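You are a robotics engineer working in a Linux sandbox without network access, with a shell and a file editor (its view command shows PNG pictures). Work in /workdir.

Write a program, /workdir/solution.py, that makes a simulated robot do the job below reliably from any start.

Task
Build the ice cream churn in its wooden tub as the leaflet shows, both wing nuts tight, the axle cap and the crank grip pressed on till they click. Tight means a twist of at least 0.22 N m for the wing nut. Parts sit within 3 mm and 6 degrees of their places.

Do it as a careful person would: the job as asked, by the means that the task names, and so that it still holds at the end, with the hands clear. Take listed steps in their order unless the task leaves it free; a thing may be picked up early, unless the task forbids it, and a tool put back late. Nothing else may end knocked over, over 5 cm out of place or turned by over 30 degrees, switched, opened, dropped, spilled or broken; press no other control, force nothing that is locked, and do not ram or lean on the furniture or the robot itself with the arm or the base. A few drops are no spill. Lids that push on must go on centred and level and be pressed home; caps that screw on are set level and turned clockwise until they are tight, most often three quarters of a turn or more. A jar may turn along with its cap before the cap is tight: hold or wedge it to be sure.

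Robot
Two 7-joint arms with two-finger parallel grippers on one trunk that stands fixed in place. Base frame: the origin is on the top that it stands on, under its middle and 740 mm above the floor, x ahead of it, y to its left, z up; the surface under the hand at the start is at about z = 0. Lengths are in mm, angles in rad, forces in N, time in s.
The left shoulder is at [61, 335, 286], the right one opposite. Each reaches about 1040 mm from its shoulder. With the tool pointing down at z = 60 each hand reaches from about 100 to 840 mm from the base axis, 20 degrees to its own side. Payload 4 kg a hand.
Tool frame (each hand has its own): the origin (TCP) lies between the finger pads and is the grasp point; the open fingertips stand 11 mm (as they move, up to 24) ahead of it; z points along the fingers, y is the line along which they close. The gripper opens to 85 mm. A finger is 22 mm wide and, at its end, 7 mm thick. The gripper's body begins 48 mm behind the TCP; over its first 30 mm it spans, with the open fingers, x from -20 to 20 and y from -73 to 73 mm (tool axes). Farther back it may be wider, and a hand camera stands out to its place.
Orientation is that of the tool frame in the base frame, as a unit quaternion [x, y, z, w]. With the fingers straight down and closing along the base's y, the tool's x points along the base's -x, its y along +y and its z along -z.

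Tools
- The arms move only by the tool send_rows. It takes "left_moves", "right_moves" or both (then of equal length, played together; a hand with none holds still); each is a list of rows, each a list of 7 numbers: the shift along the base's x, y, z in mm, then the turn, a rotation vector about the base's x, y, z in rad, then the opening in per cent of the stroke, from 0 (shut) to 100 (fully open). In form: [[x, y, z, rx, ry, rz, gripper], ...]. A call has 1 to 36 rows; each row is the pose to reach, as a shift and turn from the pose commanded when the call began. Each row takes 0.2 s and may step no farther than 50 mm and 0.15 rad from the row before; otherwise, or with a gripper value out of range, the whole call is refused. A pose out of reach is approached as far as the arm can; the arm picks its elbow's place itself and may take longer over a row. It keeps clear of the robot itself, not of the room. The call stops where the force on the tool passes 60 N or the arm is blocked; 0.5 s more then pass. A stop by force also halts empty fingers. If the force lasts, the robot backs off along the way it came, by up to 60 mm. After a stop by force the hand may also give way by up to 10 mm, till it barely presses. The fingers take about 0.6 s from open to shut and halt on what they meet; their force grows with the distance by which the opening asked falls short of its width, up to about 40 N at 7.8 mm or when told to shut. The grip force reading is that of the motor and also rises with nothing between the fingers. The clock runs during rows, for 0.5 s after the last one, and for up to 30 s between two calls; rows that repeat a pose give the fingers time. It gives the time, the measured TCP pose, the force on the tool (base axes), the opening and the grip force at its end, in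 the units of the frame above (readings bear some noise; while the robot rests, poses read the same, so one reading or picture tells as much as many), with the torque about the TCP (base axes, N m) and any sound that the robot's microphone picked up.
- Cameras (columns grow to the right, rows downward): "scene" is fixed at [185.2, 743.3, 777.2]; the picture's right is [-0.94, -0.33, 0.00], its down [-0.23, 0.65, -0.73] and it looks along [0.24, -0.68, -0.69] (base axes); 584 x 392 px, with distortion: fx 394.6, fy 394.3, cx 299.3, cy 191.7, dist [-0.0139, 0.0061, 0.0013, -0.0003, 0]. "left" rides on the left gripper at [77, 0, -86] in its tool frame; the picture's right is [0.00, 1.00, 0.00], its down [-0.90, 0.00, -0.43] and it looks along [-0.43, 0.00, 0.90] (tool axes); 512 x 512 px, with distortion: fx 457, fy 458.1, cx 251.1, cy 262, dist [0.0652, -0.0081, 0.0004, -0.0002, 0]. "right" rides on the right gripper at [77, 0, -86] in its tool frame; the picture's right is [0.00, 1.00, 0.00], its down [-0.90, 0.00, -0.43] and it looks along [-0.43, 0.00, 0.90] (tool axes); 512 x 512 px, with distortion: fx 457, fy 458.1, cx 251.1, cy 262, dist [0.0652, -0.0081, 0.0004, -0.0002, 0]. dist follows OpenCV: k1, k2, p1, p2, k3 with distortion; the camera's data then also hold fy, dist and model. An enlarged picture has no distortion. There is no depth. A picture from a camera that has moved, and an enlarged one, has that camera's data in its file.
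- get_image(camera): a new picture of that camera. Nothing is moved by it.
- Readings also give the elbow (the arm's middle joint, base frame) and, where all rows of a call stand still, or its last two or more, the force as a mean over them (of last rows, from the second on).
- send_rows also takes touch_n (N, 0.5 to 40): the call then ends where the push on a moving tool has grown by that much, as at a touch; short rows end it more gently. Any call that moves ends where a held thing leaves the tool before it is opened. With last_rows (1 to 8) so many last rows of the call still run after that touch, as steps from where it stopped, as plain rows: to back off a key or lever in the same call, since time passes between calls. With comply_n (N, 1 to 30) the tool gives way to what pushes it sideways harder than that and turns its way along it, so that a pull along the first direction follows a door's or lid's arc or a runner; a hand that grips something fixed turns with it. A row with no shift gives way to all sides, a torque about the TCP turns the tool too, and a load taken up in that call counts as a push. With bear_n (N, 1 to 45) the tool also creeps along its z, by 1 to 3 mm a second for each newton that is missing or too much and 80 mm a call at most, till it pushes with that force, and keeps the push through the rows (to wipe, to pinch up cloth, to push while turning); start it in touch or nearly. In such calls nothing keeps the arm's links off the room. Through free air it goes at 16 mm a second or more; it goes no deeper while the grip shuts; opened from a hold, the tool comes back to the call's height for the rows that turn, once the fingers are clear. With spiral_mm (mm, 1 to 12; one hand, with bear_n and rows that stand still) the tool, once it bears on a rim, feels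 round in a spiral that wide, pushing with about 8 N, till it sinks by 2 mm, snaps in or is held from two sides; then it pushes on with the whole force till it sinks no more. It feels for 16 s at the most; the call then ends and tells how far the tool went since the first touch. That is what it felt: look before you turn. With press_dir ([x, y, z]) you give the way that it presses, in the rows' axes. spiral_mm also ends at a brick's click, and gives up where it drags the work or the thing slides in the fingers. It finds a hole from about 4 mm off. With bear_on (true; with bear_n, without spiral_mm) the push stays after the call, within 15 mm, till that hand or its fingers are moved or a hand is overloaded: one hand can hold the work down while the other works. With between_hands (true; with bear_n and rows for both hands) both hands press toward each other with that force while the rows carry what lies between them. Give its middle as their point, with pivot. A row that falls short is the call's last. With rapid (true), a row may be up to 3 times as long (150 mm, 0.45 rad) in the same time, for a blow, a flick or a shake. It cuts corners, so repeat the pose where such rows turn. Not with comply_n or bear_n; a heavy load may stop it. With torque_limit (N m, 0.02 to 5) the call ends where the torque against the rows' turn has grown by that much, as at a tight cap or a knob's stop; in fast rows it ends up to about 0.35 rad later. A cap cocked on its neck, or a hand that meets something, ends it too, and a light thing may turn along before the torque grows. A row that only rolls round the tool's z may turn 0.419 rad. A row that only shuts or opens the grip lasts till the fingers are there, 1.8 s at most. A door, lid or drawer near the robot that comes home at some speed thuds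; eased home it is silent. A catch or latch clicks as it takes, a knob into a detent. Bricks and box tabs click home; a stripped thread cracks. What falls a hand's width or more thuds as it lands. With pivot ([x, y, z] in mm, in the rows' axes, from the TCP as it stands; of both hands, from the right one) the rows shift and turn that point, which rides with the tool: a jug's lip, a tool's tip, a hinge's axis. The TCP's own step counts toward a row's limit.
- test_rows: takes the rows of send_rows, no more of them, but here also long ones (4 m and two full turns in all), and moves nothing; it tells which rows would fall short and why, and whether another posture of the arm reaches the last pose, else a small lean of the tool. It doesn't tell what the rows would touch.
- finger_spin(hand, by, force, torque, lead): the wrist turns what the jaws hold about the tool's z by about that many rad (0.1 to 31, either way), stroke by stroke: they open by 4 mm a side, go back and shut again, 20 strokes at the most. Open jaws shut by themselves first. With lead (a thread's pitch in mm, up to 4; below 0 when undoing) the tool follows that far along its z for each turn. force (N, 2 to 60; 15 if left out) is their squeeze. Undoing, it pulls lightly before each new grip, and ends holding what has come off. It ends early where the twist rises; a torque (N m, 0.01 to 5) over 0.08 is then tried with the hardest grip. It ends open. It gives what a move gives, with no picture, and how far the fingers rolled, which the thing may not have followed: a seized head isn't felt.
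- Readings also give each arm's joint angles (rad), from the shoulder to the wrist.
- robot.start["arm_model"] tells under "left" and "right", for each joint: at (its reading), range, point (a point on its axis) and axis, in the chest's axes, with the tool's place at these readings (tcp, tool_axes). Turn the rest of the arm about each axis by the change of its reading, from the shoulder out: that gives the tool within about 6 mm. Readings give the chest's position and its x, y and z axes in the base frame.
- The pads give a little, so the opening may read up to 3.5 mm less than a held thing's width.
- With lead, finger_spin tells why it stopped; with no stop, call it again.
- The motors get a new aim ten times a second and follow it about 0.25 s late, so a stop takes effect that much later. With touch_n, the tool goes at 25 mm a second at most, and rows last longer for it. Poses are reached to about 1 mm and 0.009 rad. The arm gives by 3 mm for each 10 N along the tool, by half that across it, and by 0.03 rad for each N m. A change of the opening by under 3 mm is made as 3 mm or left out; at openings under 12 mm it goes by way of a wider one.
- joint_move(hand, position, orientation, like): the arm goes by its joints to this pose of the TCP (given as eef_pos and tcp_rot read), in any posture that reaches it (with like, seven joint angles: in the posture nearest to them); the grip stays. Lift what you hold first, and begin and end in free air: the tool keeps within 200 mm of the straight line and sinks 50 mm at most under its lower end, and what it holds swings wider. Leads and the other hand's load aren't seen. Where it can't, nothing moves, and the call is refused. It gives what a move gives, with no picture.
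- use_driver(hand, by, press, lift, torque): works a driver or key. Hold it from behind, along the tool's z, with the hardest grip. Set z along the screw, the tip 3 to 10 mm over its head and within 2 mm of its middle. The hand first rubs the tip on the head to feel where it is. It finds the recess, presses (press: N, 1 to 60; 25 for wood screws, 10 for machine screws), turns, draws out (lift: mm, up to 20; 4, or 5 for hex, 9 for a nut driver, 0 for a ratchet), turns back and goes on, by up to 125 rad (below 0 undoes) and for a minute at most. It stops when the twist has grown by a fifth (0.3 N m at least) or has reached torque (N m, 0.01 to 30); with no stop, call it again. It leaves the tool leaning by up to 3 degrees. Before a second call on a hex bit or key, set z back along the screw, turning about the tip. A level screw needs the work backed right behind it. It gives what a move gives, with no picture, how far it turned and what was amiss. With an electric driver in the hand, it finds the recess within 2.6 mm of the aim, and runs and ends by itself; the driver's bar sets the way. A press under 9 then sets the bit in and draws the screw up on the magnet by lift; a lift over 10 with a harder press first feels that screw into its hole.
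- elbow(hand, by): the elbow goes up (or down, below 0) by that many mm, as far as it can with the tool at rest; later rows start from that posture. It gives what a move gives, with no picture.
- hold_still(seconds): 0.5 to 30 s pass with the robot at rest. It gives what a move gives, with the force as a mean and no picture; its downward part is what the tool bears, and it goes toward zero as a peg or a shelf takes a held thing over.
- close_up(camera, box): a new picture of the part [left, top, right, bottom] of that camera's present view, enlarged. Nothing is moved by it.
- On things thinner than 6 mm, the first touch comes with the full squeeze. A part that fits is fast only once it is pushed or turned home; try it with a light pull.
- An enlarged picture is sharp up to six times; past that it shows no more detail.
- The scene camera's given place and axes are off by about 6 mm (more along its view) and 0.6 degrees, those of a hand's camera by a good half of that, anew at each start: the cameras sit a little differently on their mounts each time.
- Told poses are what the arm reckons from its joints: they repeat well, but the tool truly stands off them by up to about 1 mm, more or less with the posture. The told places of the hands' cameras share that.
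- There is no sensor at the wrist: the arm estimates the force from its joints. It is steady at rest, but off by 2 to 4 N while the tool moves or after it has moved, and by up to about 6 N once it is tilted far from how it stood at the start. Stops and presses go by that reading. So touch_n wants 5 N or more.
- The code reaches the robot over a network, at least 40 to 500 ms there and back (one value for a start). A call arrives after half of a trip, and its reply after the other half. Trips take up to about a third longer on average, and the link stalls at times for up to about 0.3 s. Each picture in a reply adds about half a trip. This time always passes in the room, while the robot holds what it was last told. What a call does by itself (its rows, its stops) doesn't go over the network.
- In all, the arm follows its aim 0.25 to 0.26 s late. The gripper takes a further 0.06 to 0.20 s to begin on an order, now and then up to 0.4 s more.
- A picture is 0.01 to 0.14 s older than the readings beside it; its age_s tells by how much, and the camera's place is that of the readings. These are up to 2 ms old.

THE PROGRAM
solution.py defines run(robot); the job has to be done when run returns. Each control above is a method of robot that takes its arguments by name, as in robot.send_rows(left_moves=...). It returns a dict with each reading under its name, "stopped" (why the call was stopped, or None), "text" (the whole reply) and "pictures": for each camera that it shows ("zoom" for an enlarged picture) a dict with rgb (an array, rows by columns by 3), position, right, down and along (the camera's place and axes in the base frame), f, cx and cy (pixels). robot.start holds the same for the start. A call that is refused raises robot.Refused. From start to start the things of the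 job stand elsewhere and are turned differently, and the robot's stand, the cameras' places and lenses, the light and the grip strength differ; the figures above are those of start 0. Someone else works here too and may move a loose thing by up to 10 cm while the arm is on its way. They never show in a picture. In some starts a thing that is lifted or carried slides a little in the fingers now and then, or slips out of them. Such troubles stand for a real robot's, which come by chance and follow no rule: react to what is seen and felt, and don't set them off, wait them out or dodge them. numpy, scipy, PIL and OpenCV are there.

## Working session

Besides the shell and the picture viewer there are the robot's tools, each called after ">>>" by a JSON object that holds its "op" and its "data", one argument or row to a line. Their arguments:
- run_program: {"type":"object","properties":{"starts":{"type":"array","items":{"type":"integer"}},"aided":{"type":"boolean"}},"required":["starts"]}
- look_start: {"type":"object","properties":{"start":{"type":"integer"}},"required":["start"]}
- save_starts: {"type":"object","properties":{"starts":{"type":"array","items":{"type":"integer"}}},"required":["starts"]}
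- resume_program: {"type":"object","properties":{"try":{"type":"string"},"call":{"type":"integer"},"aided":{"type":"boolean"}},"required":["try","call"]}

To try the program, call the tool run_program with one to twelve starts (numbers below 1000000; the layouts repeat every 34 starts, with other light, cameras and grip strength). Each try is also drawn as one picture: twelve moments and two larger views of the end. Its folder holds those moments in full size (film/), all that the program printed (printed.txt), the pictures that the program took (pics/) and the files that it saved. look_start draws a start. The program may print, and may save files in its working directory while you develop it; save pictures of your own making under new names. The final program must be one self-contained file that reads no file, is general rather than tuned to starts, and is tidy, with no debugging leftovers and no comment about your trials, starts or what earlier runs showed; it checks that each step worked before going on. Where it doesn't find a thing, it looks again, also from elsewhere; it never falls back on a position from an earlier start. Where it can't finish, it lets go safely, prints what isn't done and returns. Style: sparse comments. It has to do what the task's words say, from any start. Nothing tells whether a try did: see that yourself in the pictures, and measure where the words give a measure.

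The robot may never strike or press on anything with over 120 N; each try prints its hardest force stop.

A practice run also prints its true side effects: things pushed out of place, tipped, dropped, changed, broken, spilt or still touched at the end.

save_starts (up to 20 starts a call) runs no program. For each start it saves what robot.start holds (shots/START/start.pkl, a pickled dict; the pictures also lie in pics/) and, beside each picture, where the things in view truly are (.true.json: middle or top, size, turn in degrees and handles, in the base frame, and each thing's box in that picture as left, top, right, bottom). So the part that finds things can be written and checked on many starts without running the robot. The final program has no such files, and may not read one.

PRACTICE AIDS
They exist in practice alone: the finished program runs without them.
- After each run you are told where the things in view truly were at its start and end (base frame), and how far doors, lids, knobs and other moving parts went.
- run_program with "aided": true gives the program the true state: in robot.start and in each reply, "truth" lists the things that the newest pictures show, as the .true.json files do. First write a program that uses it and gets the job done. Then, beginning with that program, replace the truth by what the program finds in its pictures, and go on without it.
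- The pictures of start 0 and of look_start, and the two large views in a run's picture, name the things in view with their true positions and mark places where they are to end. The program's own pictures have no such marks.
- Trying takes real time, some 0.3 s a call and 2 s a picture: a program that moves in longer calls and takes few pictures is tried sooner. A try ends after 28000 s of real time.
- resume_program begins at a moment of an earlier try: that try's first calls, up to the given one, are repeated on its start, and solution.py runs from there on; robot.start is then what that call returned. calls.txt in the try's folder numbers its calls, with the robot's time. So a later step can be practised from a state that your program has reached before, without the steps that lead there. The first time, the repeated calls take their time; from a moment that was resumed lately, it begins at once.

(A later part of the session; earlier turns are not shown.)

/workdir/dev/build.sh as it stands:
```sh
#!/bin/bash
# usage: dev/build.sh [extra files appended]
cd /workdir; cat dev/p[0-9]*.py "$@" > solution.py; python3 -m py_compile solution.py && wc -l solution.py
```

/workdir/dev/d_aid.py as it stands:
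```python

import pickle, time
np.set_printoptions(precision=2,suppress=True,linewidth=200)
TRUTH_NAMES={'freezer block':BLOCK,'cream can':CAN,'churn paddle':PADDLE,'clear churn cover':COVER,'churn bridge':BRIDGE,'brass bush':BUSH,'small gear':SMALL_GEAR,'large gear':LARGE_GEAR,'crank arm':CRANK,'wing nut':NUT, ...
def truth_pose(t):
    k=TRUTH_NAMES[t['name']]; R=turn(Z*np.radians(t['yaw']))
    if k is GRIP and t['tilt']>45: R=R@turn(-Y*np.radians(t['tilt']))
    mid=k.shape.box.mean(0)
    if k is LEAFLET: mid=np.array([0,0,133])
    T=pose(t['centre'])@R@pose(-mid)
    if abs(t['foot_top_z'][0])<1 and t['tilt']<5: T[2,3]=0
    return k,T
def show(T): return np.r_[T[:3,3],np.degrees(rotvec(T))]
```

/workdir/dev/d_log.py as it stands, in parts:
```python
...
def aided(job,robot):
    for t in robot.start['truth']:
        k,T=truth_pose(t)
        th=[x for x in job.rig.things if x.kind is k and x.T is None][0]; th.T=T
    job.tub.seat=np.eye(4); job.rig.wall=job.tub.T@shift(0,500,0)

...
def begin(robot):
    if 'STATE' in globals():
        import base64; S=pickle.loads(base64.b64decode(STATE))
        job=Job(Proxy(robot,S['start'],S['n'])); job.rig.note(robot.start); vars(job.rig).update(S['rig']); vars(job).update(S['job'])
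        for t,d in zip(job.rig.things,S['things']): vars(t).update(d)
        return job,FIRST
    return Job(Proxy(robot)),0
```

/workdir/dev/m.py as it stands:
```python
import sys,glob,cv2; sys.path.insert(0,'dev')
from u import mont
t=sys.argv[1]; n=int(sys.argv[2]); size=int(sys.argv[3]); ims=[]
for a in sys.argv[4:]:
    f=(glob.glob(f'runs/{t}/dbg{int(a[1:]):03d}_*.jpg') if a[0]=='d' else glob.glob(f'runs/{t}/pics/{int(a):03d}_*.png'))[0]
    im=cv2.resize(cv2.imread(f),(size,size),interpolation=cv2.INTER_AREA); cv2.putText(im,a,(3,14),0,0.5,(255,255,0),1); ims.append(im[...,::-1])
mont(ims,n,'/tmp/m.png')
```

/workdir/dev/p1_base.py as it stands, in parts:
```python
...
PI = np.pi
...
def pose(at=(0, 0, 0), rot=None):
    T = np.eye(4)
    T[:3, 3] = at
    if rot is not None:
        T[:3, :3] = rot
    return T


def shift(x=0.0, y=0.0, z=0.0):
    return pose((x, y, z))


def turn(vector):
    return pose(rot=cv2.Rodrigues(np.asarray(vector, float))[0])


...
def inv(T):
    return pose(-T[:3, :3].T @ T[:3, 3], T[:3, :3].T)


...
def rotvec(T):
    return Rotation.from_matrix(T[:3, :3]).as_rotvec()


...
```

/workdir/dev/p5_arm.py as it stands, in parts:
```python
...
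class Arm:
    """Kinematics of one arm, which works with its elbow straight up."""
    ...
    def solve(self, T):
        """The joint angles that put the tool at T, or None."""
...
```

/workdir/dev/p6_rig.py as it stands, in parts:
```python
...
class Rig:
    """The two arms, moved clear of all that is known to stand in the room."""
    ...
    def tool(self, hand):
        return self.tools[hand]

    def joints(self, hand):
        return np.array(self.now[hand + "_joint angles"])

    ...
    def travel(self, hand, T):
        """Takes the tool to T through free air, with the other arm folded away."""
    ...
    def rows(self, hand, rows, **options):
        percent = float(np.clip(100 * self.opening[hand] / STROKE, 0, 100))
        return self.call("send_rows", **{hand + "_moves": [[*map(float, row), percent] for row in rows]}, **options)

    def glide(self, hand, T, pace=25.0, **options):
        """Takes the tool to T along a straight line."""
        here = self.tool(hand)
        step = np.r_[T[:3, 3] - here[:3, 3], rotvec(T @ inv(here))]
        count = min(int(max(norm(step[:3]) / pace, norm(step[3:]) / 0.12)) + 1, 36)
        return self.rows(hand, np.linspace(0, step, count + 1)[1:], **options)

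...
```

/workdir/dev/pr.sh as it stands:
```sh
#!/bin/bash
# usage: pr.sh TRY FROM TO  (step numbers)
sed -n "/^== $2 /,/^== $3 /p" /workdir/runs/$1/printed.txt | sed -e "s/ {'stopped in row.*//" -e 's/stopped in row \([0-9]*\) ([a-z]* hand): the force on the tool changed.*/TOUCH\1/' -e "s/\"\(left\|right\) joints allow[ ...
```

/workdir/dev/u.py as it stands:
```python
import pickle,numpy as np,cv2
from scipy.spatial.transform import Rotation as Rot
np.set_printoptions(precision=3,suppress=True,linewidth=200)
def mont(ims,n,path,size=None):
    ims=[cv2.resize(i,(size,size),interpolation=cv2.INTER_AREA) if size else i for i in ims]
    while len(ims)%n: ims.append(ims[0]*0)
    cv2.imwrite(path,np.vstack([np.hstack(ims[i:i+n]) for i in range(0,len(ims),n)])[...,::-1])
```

View /tmp/m.png

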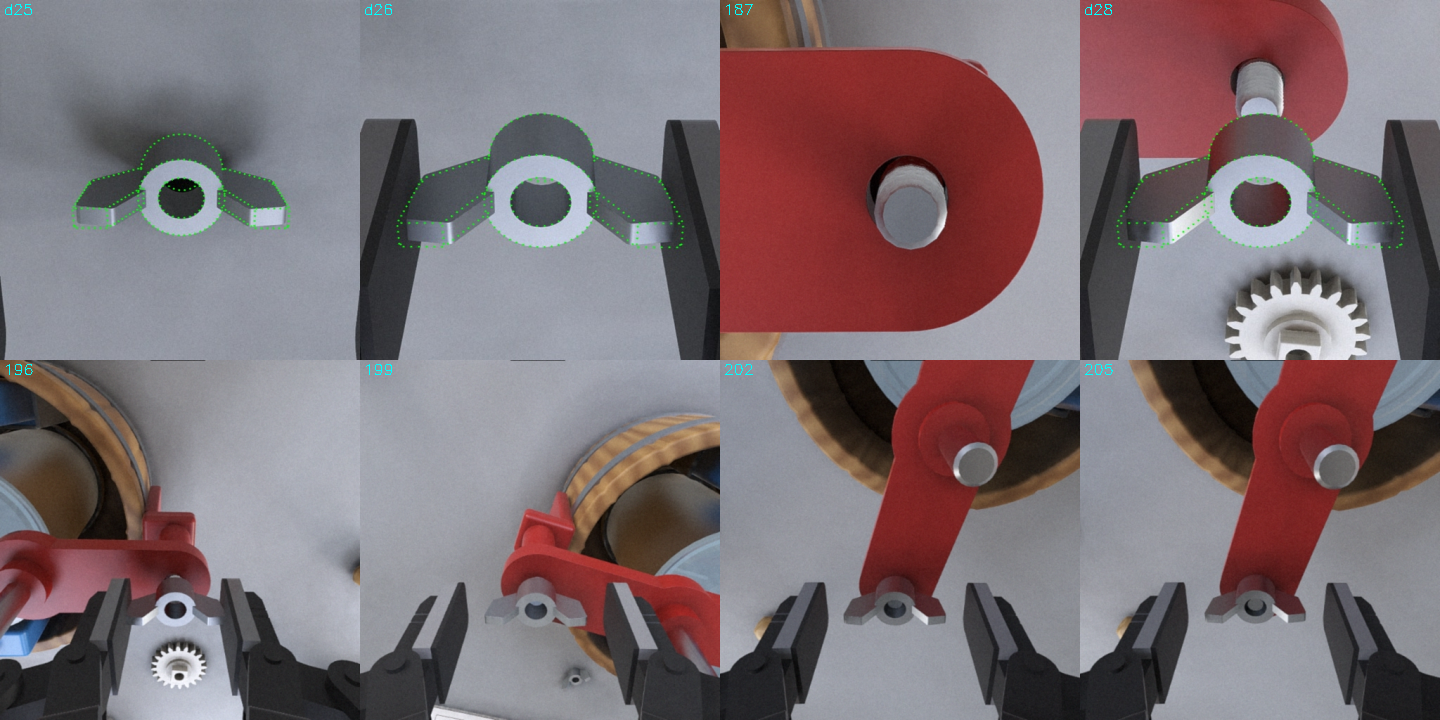

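```bash
cd /workdir; python3 dev/m.py 012_start0 4 360 d27 208 d19 d20 d22 d2 d10 d14; dev/pr.sh 012_start0 8 13 170 | grep -v "TEXT" | grep -v " release\| pick [lr] \[.*\] tcp" | head -70
```

```text
== 8 bush
 [33] pick bush d=[-0.04 0.16 0.03 -0. 0. 0.08] sc=0.68>0.79 at [310.84 237.18 0.03 0. 0. 113.08]
610 pick r [-0.46, -1.12, -35.6, 0, 0, 0, 48.12] {'touch_n': 12} tcp=[310.9 236.9 34.5] F=[-0.1, 0.2, 0.3] w=40.8/0.0 
614 pick r [0, 0, 35.0, 0, 0, 0, 0.0] part=[310.96 236.91 35.5 ] F=[-0.2, -0.8, 0.1] w=24.8/39.9 
 [34] check_hold bush d=[ 0.11 0.07 0.57 -0.09 -0.68 -0. ] sc=0.30>0.63 at [311.08 236.83 34.93 0.16 0.54 113. ]
 [35] aim paddle d=[-0.35 1.19 -0. 0. -0. -0. ] sc=0.00>-0.02 at [344.58 1.51 17. 0. 0. -89.99]
625 aim r [46.9, 28.64, -0.23, 0, 0.01, 0, 0.0] part=[345.08 1.3 199.83] F=[-0.5, -1.1, 0.6] w=24.8/39.5 
 [36] check_hold bush d=[ 0.04 0.01 -0.05 -0.09 -0.36 -0.02] sc=0.61>0.63 at [345.27 1.23 199.88 0.39 0.31 119.83]
627 insert r [-0.94, 0.24, -8.88, 0, -0.01, 0, 0.0] {'touch_n': 8} part=[343.23 2.11 191.48] F=[-0.2, -1.2, 0.5] w=24.8/40.1 
629 insert r [1.16, -0.56, -15.48, 0, -0.01, 0, 0.0] {'touch_n': 8} part=[344.43 0.98 176.88] F=[0.2, -1.4, 1.9] w=24.8/39.7 
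630 insert r [0.33, -0.72, -3.88, 0.01, 0, 0, 0.0] {'touch_n': 8} part=[344.69 1.96 176.49] F=[0.1, -2.7, 1.3] w=24.8/39.7 TOUCH1
632 insert r [0.23, -1.22, -18.48, -0.01, 0.01, 0, 0.0] {'touch_n': 8} part=[344.85 1.73 176.48] F=[0, -2.1, 1.3] w=24.8/39.8 TOUCH4
649 insert r [0, 0, 0, 0, 0, 0, 0.0] {'bear_n': 10, 'spiral_mm': 3} part=[347.58 0.86 176.78] F=[-0.8, 0.1, 8.1] w=24.8/39.8 {'the right tool went since the first touch':
650 insert r [-2.77, -0.52, -18.78, 0, 0, 0, 0.0] {'touch_n': 8} part=[347.73 1.13 176.39] F=[0.7, 0.8, 1.5] w=25.2/39.9 TOUCH3
== 9 small gear
 [37] pick smallgear d=[ 0.09 0.01 -0.28 -0. -0. 0.04] sc=0.66>0.69 at [ 160.2 89.34 -0.28 0. -0. -150.18]
666 pick r [0.3, -0.16, -35.32, 0, 0, -0.01, 65.73] {'touch_n': 12} tcp=[159.9 88.3 25.2] F=[-0.6, -2.4, -0.2] w=56.0/0.1 
669 pick r [0, 0, 35.0, 0, 0, 0, 0.0] part=[159.01 89.56 35.2 ] F=[0.1, -1.5, -0.9] w=40.0/39.6 
 [38] check_hold smallgear d=[ 0.02 0.1 0.38 0.04 -0.2 0.02] sc=0.50>0.61 at [ 159.07 89.68 34.82 0.12 -0.08 -150.27]
 [39] aim paddle d=[-0.08 -1.07 -0. 0. 0. 2.66] sc=-0.04>0.13 at [344.51 0.43 17. 0. 0. -87.32]
677 aim r [-14.59, 52.52, 0.48, 0, 0, 0.04, 0.0] part=[343.61 0.29 242.92] F=[1.7, -0.9, 0.3] w=40.0/39.7 
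 [40] check_hold smallgear d=[ 0.01 0.02 0.04 0.04 -0.19 -0.06] sc=0.55>0.56 at [ 343.68 0.33 242.88 -0.43 -0.53 -177.57]
681 insert r [0.7, -0.05, -51.88, 0.01, 0, 0, 0.0] {'touch_n': 8} part=[344.54 1.11 191.08] F=[0.9, -1.6, 0.3] w=40.0/39.7 
683 insert r [-0.1, -0.65, -15.08, 0, 0, 0, 0.0] {'touch_n': 8} part=[345.2 0.92 186.68] F=[0.3, -1.1, 0.7] w=40.0/39.5 TOUCH6
700 insert r [0, 0, 0, 0, 0, 0, 0.0] {'bear_n': 10, 'spiral_mm': 3} part=[347.28 1.63 186.78] F=[-1.0, -0.6, 8.2] w=40.0/39.6 {'the right tool went since the first touch'
701 insert r [-2.7, -1.15, -10.78, 0, 0, 0.01, 0.0] {'touch_n': 8} part=[348. 0.77 186.58] F=[0.8, -0.5, 1.0] w=40.0/39.7 TOUCH3
== 10 large gear
 [41] pick largegear d=[-0.02 0.16 -0.85 -0. 0. 0.01] sc=0.39>0.61 at [ 124.14 -124.9 -0.85 0. -0. -97.08]
722 pick l [-0.26, 0.7, -35.54, -0.01, 0, 0, 39.91] {'touch_n': 12} tcp=[ 124. -125.3 39.1] F=[0.5, 0.3, 1.0] w=34.0/0.1 
725 pick l [0, 0, 35.0, 0, 0, 0, 0.0] part=[ 124.08 -124.5 35.9 ] F=[-0.8, 0, -2.3] w=18.0/40.1 
 [42] check_hold largegear d=[ 0.1 -0.03 1.09 0. 0. 0.13] sc=0.16>0.53 at [ 124.34 -124.55 34.81 0.13 -0.25 -97.18]
 [43] aim bridge d=[ 1.03 -0.26 0. -0. -0. 0. ] sc=0.02>0.14 at [345.78 0.18 160. 0. -0. -90.37]
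730 aim l [55.78, 0.25, -0.41, 0, 0, 0, 0.0] part=[344.8 -47.71 221.81] F=[0.9, -1.7, -1.5] w=18.0/39.7 
 [44] check_hold largegear d=[ 0. -0.01 0.06 -0.01 0.03 0.01] sc=0.51>0.51 at [345.07 -47.78 221.75 -0.04 -0.48 -90.13]
731 insert l [0.59, -0.27, -7.75, 0.01, 0, 0, 0.0] {'touch_n': 8} part=[345.72 -46.6 214.45] F=[0.3, -1.1, -0.4] w=18.0/39.9 
733 insert l [-0.31, -0.97, -15.45, -0.01, 0, 0, 0.0] {'touch_n': 8} part=[345.32 -48.18 210.15] F=[0.2, -1.4, 0.2] w=18.0/39.7 TOUCH6
750 insert l [0, 0, 0, 0, 0, 0, 0.0] {'bear_n': 10, 'spiral_mm': 3} part=[345.9 -51.31 210.15] F=[4.6, 1.3, 4.3] w=18.0/39.6 {'the left tool went since the first touch': 
752 insert l [-0.41, 3.33, -34.15, 0, 0, 0.02, 0.0] {'touch_n': 8} part=[344.62 -51.76 210.15] F=[3.6, 0.2, -1.2] w=18.0/39.6 TOUCH3
== 11 crank
 [45] pick crank d=[ 0.18 0.02 -0.12 -0. -0. -0.03] sc=0.87>0.89 at [ 670.53 -227.93 -0.12 -0. -0. -89.52]
768 pick r [-0.37, 0.27, -41.01, 0, 0, 0, 61.03] {'touch_n': 12} tcp=[ 669.6 -227.9 24.8] F=[0.6, -0.6, -1.1] w=52.0/0.1 
772 pick r [0, 0, 35.0, 0, 0, 0, 0.0] part=[ 669.59 -227.94 35.2 ] F=[0.8, -0.2, -0.6] w=36.0/39.6 
 [46] check_hold crank d=[-0.03 0.08 -0.19 0.01 -0.19 0.34] sc=0.76>0.82 at [ 669.74 -227.94 35.39 0.05 -0.18 -89.91]
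 [47] aim largegear d=[-0.67 0.41 0. 0. 0. 0.7 ] sc=0.00>0.03 at [343.95 -51.35 178. -0. 0. -89.18]
778 aim r [-0.73, 55.06, 0.31, 0, 0.01, 0.01, 0.0] part=[344.27 -51.01 222.89] F=[0.8, -2.0, 0.3] w=36.0/39.5 
 [48] check_hold crank d=[-0.01 0.03 0.03 0.03 -0.02 0.03] sc=0.79>0.79 at [344.34 -50.99 222.86 0.06 0.35 -89.29]
779 insert r [-0.47, -0.24, -8.86, 0, 0, 0, 0.0] {'touch_n': 8} part=[344.03 -51.6 213.86] F=[1.3, -1.9, 0.9] w=36.0/39.8 
782 insert r [-0.17, 0.16, -14.86, 0, 0, 0, 0.0] {'touch_n': 8} part=[343.13 -51.9 199.06] F=[0.7, -0.5, 1.0] w=36.0/40.2 
783 insert r [0.73, 0.46, -9.06, 0, 0, 0, 0.0] {'touch_n': 8} part=[344.84 -51.52 191.06] F=[0.7, -1.9, 3.2] w=36.0/39.6 
== 12 axle cap
 [49] pick axlecap d=[ 0.08 0.16 -1.72 0. 0. -0.29] sc=0.31>0.55 at [ 165.21 -213.34 -1.72 0. 0. -150.29]
801 pick l [0.01, 0.46, -34.72, 0, 0, 0, 44.6] {'touch_n': 12} tcp=[ 164.8 -213.1 28. ] F=[1.2, -0.6, 1.1] w=37.6/0.2 
804 pick l [0, 0, 35.0, 0, 0, 0, 0.0] part=[ 164.13 -214.13 35.9 ] F=[1.0, -0.6, -0.9] w=22.0/40.1 
 [50] check_hold axlecap d=[ 0.12 -0.06 1.9 0.04 -0.1 -0.02] sc=0.22>0.34 at [ 164.31 -214.29 34.01 -0.05 -0.17 -150.21]
 [51] aim bridge d=[-0.15 0.24 0. -0. -0. -0. ] sc=0.05>0.09 at [345.63 0.42 160. 0. -0. -90.37]
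810 aim l [38.78, -38.93, -0.1, 0, 0, 0, 0.0] part=[345.32 -47.32 222.3 ] F=[1.5, 1.4, -2.4] w=22.0/39.6 
 [52] check_hold axlecap d=[-0.03 -0.01 0.58 -0.01 -0.17 0.01] sc=0.33>0.37 at [ 345.4 -47.35 221.72 -0.04 0.3 -135.23]
812 insert l [-0.15, -0.12, -7.72, 0, 0, 0, 0.0] {'touch_n': 8} part=[345.33 -47.59 214.42] F=[1.6, 0.4, -1.2] w=22.0/40.4 
814 insert l [-0.15, 0.18, -15.42, -0.01, 0, 0, 0.0] {'touch_n': 8} part=[345.63 -47.73 209.52] F=[2.3, -0.2, -1.6] w=22.0/40.0 TOUCH7
831 insert l [0, 0, 0, 0, 0, 0, 0.0] {'bear_n': 10, 'spiral_mm': 3} part=[345.78 -51.62 209.63] F=[3.9, -0.3, 6.5] w=22.0/39.9 {'the left tool went since the first touch'
832 insert l [-0.25, 3.78, -11.62, 0.01, 0.01, 0.02, 0.0] {'touch_n': 8} part=[343.91 -51.9 209.53] F=[1.3, -1.6, -0.7] w=22.0/39.2 TOUCH3
```

View /tmp/m.png

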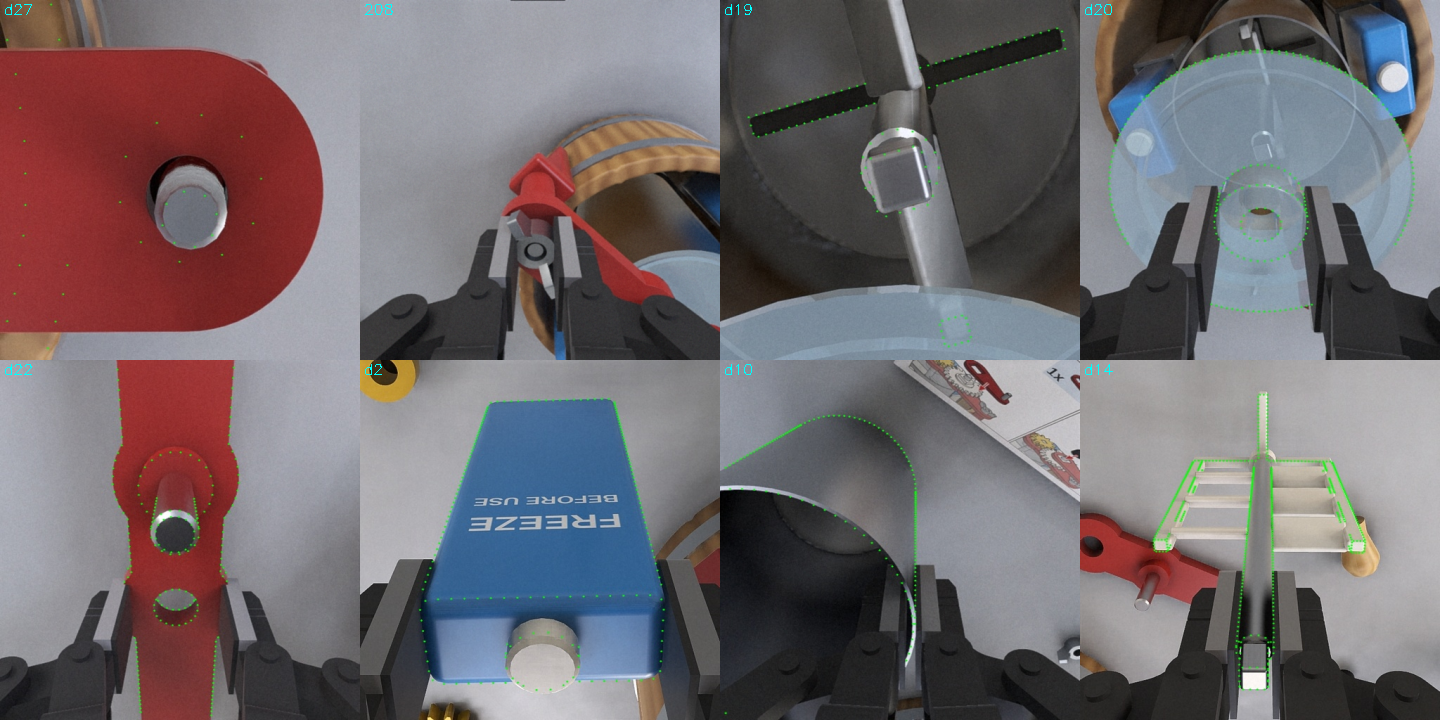

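```bash
cd /workdir; cat > dev/e3.py <<'E'
Rig.call=_call
def run(robot):
    job,first=begin(robot); aided(job,robot); rig=job.rig
    def err(h,T): return ' '.join(f'{v:5.1f}' for v in np.r_[(rig.tool(h)[:3,3]-T[:3,3]),1000*rotvec(rig.tool(h)@inv(T))].round(1)[[0,1,2,3,4,5]])
    for h,p,a in (('right',(345,0,300),0.5),('left',(500,-50,260),-1.0)):
        T=pose(p)@turn(Z*a)@turn(Y*PI)
        rig.travel(h,T@shift(-55,0,0)); print(h,'lateral then hold')
        for k in range(7):
            rig.glide(h,T); print(err(h,T))
        print('descend 3 steps')
        for k in range(8):
            T=shift(z=-3)@T; rig.glide(h,T,pace=1.5); print(err(h,T))
        print('descend 3 steps uncorrected')
        for k in range(5):
            T=shift(z=-3)@T; rig.rows(h,np.linspace(0,[0,0,-3,0,0,0],3)[1:]); print(err(h,T))
        print('pecks')
        for k in range(4):
            rig.glide(h,shift(z=3)@T); e=err(h,shift(z=3)@T); rig.glide(h,T,pace=1.5); print(e,'|',err(h,T))
        print('roll')
        for k in range(2):
          for s in (-1,1):
            T=T@turn(Z*s*PI*-np.sign(rig.joints(h)[6]) if k==0 and s==-1 else Z*0) if False else T
            d=-PI*np.sign(rig.joints(h)[6]); q0=rig.joints(h)
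            rig.rows(h,np.linspace(0,[0,0,0,0,0,-d],9+8*k)[1:]); T=turn(Z*0)@T@turn(Z*d); print(err(h,T),(rig.joints(h)-q0).round(2))
        print('quarter rolls')
        d=-PI/4*np.sign(rig.joints(h)[6])
        for k in range(4):
            q0=rig.joints(h); rig.rows(h,np.linspace(0,[0,0,0,0,0,-d],3)[1:]); T=T@turn(Z*d); print(err(h,T),(rig.joints(h)-q0).round(2))
E
dev/build.sh dev/d_aid.py dev/d_log.py dev/e3.py
```

```text
1318 solution.py
```

>>> {"op": "run_program", "data": {
  "starts": [0],
  "aided": true
}}

```text
start 0: the program crashed; ended at 50 s after 40 calls; force stops 0; side effects: none; picture: runs/013_start0/film.png
truly, at the start (base frame, mm): freezer block middle [344.0, 179.0, 66.0], turned -44.0 degrees; freezer block middle [521.0, 70.0, 66.0], turned 139.0 degrees; cream can middle [574.0, 232.0, 64.0], turned 108.0 degrees; churn paddle middle [353.0, -324.0, 86.0], turned 41.0 degrees; clear churn cover middle [497.0, 381.0, 11.0], turned -126.0 degrees; churn bridge middle [397.0, -189.0, 26.0], turned -164.0 degrees; brass bush middle [310.0, 238.0, 9.0], turned 68.0 degrees; small gear middle [160.0, 89.0, 5.0], turned -150.0 degrees; large gear middle [124.0, -125.0, 11.0], turned 83.0 degrees; crank arm middle [670.0, -255.0, 15.0], turned -89.0 degrees; wing nut middle [412.0, 230.0, 9.0], turned -136.0 degrees; wing nut middle [551.0, -16.0, 9.0], turned 139.0 degrees; axle cap middle [165.0, -213.0, 8.0], turned -150.0 degrees; wooden crank grip middle [259.0, -310.0, 12.0], turned -33.0 degrees; churn tub middle [345.0, 0.0, 90.0], turned -90.0 degrees; leaflet middle [749.0, 36.0, 133.0], turned -90.0 degrees
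truly, at the end (base frame, mm): freezer block middle [344.0, 179.0, 66.0], turned -44.0 degrees; freezer block middle [521.0, 70.0, 66.0], turned 139.0 degrees; cream can middle [574.0, 232.0, 64.0], turned 108.0 degrees; churn paddle middle [353.0, -324.0, 86.0], turned 41.0 degrees; clear churn cover middle [497.0, 381.0, 11.0], turned -126.0 degrees; churn bridge middle [397.0, -189.0, 26.0], turned -164.0 degrees; brass bush middle [310.0, 238.0, 9.0], turned 68.0 degrees; small gear middle [160.0, 89.0, 5.0], turned -150.0 degrees; large gear middle [124.0, -125.0, 11.0], turned 83.0 degrees; crank arm middle [670.0, -255.0, 15.0], turned -89.0 degrees; wing nut middle [412.0, 230.0, 9.0], turned -136.0 degrees; wing nut middle [551.0, -16.0, 9.0], turned 139.0 degrees; axle cap middle [165.0, -213.0, 8.0], turned -150.0 degrees; wooden crank grip middle [259.0, -310.0, 12.0], turned -33.0 degrees; churn tub middle [345.0, 0.0, 90.0], turned -90.0 degrees; leaflet middle [749.0, 36.0, 133.0], turned -90.0 degrees
right lateral then hold
 -0.6  -0.2  -0.8   0.5  -1.9   3.0
  0.9   0.0   0.8  -0.0   0.0   1.1
 -0.9   0.8  -1.0  -0.5   1.9  -7.1
  0.5  -0.2   0.3  -0.5   1.9   1.1
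  0.4  -0.1   0.3  -0.5   1.9   1.1
 -1.1   0.0  -0.1  -0.5   1.9   1.1
  0.4  -0.6   0.3   2.0  -7.7   1.1
descend 3 steps
  0.1   0.2  -0.2  -0.0   0.0   1.1
  0.2   0.3  -0.2  -0.0   0.0   1.1
  0.1   0.4   0.0  -0.0   0.0   1.1
 -0.3  -0.2   0.5  -0.0   0.0  -7.1
  0.2  -0.7  -0.6  -0.0   0.0   1.1
 -0.1   0.4   0.0  -0.0   0.0   1.1
  0.0   0.2  -0.1  -0.0   0.0   1.1
  0.0   0.2   0.1  -0.0   0.0   1.1
descend 3 steps uncorrected
 -0.1   0.3  -0.4  -0.5   1.9   1.1
  0.0   0.1   0.0  -0.5   1.9   1.1
  0.1   0.3   0.8  -0.0   0.0   1.1
 -0.5  -0.6   0.0  -0.0   0.0   1.1
 -0.3  -0.1   0.3  -0.5   1.9   1.1
pecks
  0.1   0.3   0.0  -0.0   0.0   1.1 |  -0.1   0.1   0.1  -0.0   0.0   1.1
  0.1  -0.4  -0.2  -0.0   0.0  -7.1 |  -0.2  -0.2   0.0  -0.5   1.9   3.0
  0.0   0.2   0.2  -0.0   0.0   3.0 |   0.0   0.0   0.0  -0.5   1.9   1.1
  0.4   0.3   0.3   2.0  -7.7  -5.2 |  -0.4  -0.4  -0.9  -0.5   1.9   3.5
roll
 -0.7  -0.8  -1.0   0.6  -2.2 -1764.2 [-0.57  0.91 -1.99 -0.02  1.19  0.84  0.29]
 -1.7  -1.1  -1.1  -2.1  -0.5 1389.0 [ 0.    0.    0.    0.   -0.    0.    0.01]
 -3.0  -0.4  -1.2   0.6  -2.2 -1752.6 [ 0.  0.  0.  0. -0. -0. -0.]
 -3.7  -0.8  -2.2  -2.1  -0.5 1396.2 [ 0.    0.   -0.    0.01  0.   -0.    0.  ]
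quarter rolls
 -5.0  -1.1  -2.3  -1.6 -11.4 620.8 [ 0.   -0.    0.    0.01  0.   -0.    0.  ]
 -5.8  -1.5  -2.2   2.8 -11.0 -164.6 [ 0. -0. -0.  0. -0. -0. -0.]
 -6.8  -1.8  -3.0   7.0  -9.4 -941.6 [0.   0.   0.   0.01 0.   0.   0.  ]
 -7.8  -2.4  -3.0  11.0  -6.6 -1727.0 [ 0.    0.01 -0.01  0.    0.01  0.01 -0.01]
Traceback (most recent call last):
  File "solution.py", line 1297, in run
    rig.travel(h,T@shift(-55,0,0)); print(h,'lateral then hold')
    ~~~~~~~~~~^^^^^^^^^^^^^^^^^^^^
  File "solution.py", line 921, in travel
    raise Trouble("a pose is out of reach")
<run_path>.Trouble: a pose is out of reach
```

```bash
cd /workdir; cat runs/013_start0/printed.txt
```

```text
right lateral then hold
 -0.6  -0.2  -0.8   0.5  -1.9   3.0
  0.9   0.0   0.8  -0.0   0.0   1.1
 -0.9   0.8  -1.0  -0.5   1.9  -7.1
  0.5  -0.2   0.3  -0.5   1.9   1.1
  0.4  -0.1   0.3  -0.5   1.9   1.1
 -1.1   0.0  -0.1  -0.5   1.9   1.1
  0.4  -0.6   0.3   2.0  -7.7   1.1
descend 3 steps
  0.1   0.2  -0.2  -0.0   0.0   1.1
  0.2   0.3  -0.2  -0.0   0.0   1.1
  0.1   0.4   0.0  -0.0   0.0   1.1
 -0.3  -0.2   0.5  -0.0   0.0  -7.1
  0.2  -0.7  -0.6  -0.0   0.0   1.1
 -0.1   0.4   0.0  -0.0   0.0   1.1
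  0.0   0.2  -0.1  -0.0   0.0   1.1
  0.0   0.2   0.1  -0.0   0.0   1.1
descend 3 steps uncorrected
 -0.1   0.3  -0.4  -0.5   1.9   1.1
  0.0   0.1   0.0  -0.5   1.9   1.1
  0.1   0.3   0.8  -0.0   0.0   1.1
 -0.5  -0.6   0.0  -0.0   0.0   1.1
 -0.3  -0.1   0.3  -0.5   1.9   1.1
pecks
  0.1   0.3   0.0  -0.0   0.0   1.1 |  -0.1   0.1   0.1  -0.0   0.0   1.1
  0.1  -0.4  -0.2  -0.0   0.0  -7.1 |  -0.2  -0.2   0.0  -0.5   1.9   3.0
  0.0   0.2   0.2  -0.0   0.0   3.0 |   0.0   0.0   0.0  -0.5   1.9   1.1
  0.4   0.3   0.3   2.0  -7.7  -5.2 |  -0.4  -0.4  -0.9  -0.5   1.9   3.5
roll
 -0.7  -0.8  -1.0   0.6  -2.2 -1764.2 [-0.57  0.91 -1.99 -0.02  1.19  0.84  0.29]
 -1.7  -1.1  -1.1  -2.1  -0.5 1389.0 [ 0.    0.    0.    0.   -0.    0.    0.01]
 -3.0  -0.4  -1.2   0.6  -2.2 -1752.6 [ 0.  0.  0.  0. -0. -0. -0.]
 -3.7  -0.8  -2.2  -2.1  -0.5 1396.2 [ 0.    0.   -0.    0.01  0.   -0.    0.  ]
quarter rolls
 -5.0  -1.1  -2.3  -1.6 -11.4 620.8 [ 0.   -0.    0.    0.01  0.   -0.    0.  ]
 -5.8  -1.5  -2.2   2.8 -11.0 -164.6 [ 0. -0. -0.  0. -0. -0. -0.]
 -6.8  -1.8  -3.0   7.0  -9.4 -941.6 [0.   0.   0.   0.01 0.   0.   0.  ]
 -7.8  -2.4  -3.0  11.0  -6.6 -1727.0 [ 0.    0.01 -0.01  0.    0.01  0.01 -0.01]
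Traceback (most recent call last):
  File "solution.py", line 1297, in run
    rig.travel(h,T@shift(-55,0,0)); print(h,'lateral then hold')
    ~~~~~~~~~~^^^^^^^^^^^^^^^^^^^^
  File "solution.py", line 921, in travel
    raise Trouble("a pose is out of reach")
<run_path>.Trouble: a pose is out of reach
```

```bash
cd /workdir; dev/pr.sh 012_start0 6 7 400 | grep "^left_joint\|^time\|^left_tcp\|^left_eef\|^left joints"; dev/pr.sh 012_start0 7 8 200 | grep "^\[" | head -3; python3 - <<'E'
exec(open('dev/d_data.py').read())
st=pickle.load(open('shots/0/start.pkl','rb')); a=Arm('left',st)
for yaw in (0,0.3): print(a.solve(pose((345,-112,204))@turn(Z*(yaw-PI/2))@turn(Y*PI)), a.solve(pose((345,112,204))@turn(Z*(yaw-PI/2))@turn(Y*PI)))
E
```

```text
time: 346.3
left_eef_pos: [339.3, -119.9, 202.3]
left_tcp_rot: [-0.137, 0.99, -0.009, 0.001]
left_joint angles: [0.628, 0.7, -0.702, 1.361, 0.456, 1.225, 1.506]
time: 411.0
left_eef_pos: [339.9, -120.1, 199.6]
left_tcp_rot: [0.606, 0.795, -0.009, 0.007]
left_joint angles: [0.487, 0.829, -1.049, 1.361, 0.716, 1.328, 2.904]
time: 471.7
left_eef_pos: [339.7, -120, 198.2]
left_tcp_rot: [0.607, 0.794, -0.012, 0.005]
left_joint angles: [0.482, 0.833, -1.049, 1.361, 0.709, 1.323, 2.913]
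time: 514.9
left_eef_pos: [339.2, -120.2, 194.8]
left_tcp_rot: [-0.358, 0.934, -0.011, -0.006]
left_joint angles: [0.689, 0.67, -0.56, 1.381, 0.351, 1.171, 1.131]
[-0.04, 0.3, -0.05] [-0.281, 0.857, -1.628, 1.929, 0.869, 1.377, 1.55]
[0.21, 0.36, -0.03] [-0.283, 0.86, -1.628, 1.939, 0.876, 1.367, 1.545]
[-0.07, 0.47, -0.09] [-0.279, 0.864, -1.63, 1.936, 0.876, 1.375, 1.543]
[ 1.    0.59  0.    1.37  0.    1.18 -2.57] [ 0.65  0.24  0.    1.94  0.    0.96 -2.22]
None [ 0.65  0.24  0.    1.94  0.    0.96 -2.52]
```

```bash
cd /workdir; python3 - <<'E'
exec(open('dev/d_data.py').read())
st=pickle.load(open('shots/0/start.pkl','rb')); a=Arm('right',st)
for yaw in (0.5,0.2,1.4): print(a.solve(pose((345,0,261))@turn(Z*yaw)@turn(Y*PI)))
S=pickle.load(open('runs/012_start0/dbg032.pkl','rb')); a=Arm('left',st); m=pickle.load(open('runs/012_start0/state_7.pkl','rb'))['rig']['mount']['left']
T=S['views'][0]['T']@inv(m); print(show(T),a.solve(T))
S=pickle.load(open('runs/012_start0/dbg028.pkl','rb'))
T=S['views'][0]['T']@inv(m); print(show(T),a.solve(T))
E
sed -n 190,210p runs/012_start0/calls.txt
```

```text
[ 0.86  0.34 -0.    1.59 -0.    1.21  2.79]
[ 0.86  0.34 -0.    1.59 -0.    1.21  2.49]
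[ 0.86  0.34 -0.    1.59 -0.    1.21 -2.6 ]
[ 346.1   112.5   220.   -179.81    0.09   -0.44] [ 0.65  0.22  0.    1.91  0.01  1.01 -0.65]
[ 345.1  -112.3   219.4  -179.86    0.5    -0.01] [ 1.    0.58  0.    1.34  0.    1.22 -0.99]
190 560.9 s send_rows
191 561.0 s get_image
192 564.3 s send_rows
193 565.8 s send_rows
194 568.8 s send_rows
195 570.6 s send_rows
196 573.7 s send_rows
197 575.1 s send_rows
198 578.3 s send_rows
199 579.5 s send_rows
200 582.7 s send_rows
201 584.1 s send_rows
202 587.1 s send_rows
203 588.4 s send_rows
204 591.0 s send_rows
205 591.2 s get_image
206 592.7 s send_rows
207 594.0 s send_rows
208 597.0 s joint_move
209 599.6 s joint_move
210 602.8 s joint_move
```

```bash
cd /workdir; python3 dev/m.py 012_start0 3 480 d49 d50 d1 d9 d13 d41
```

```text
(no output)
```

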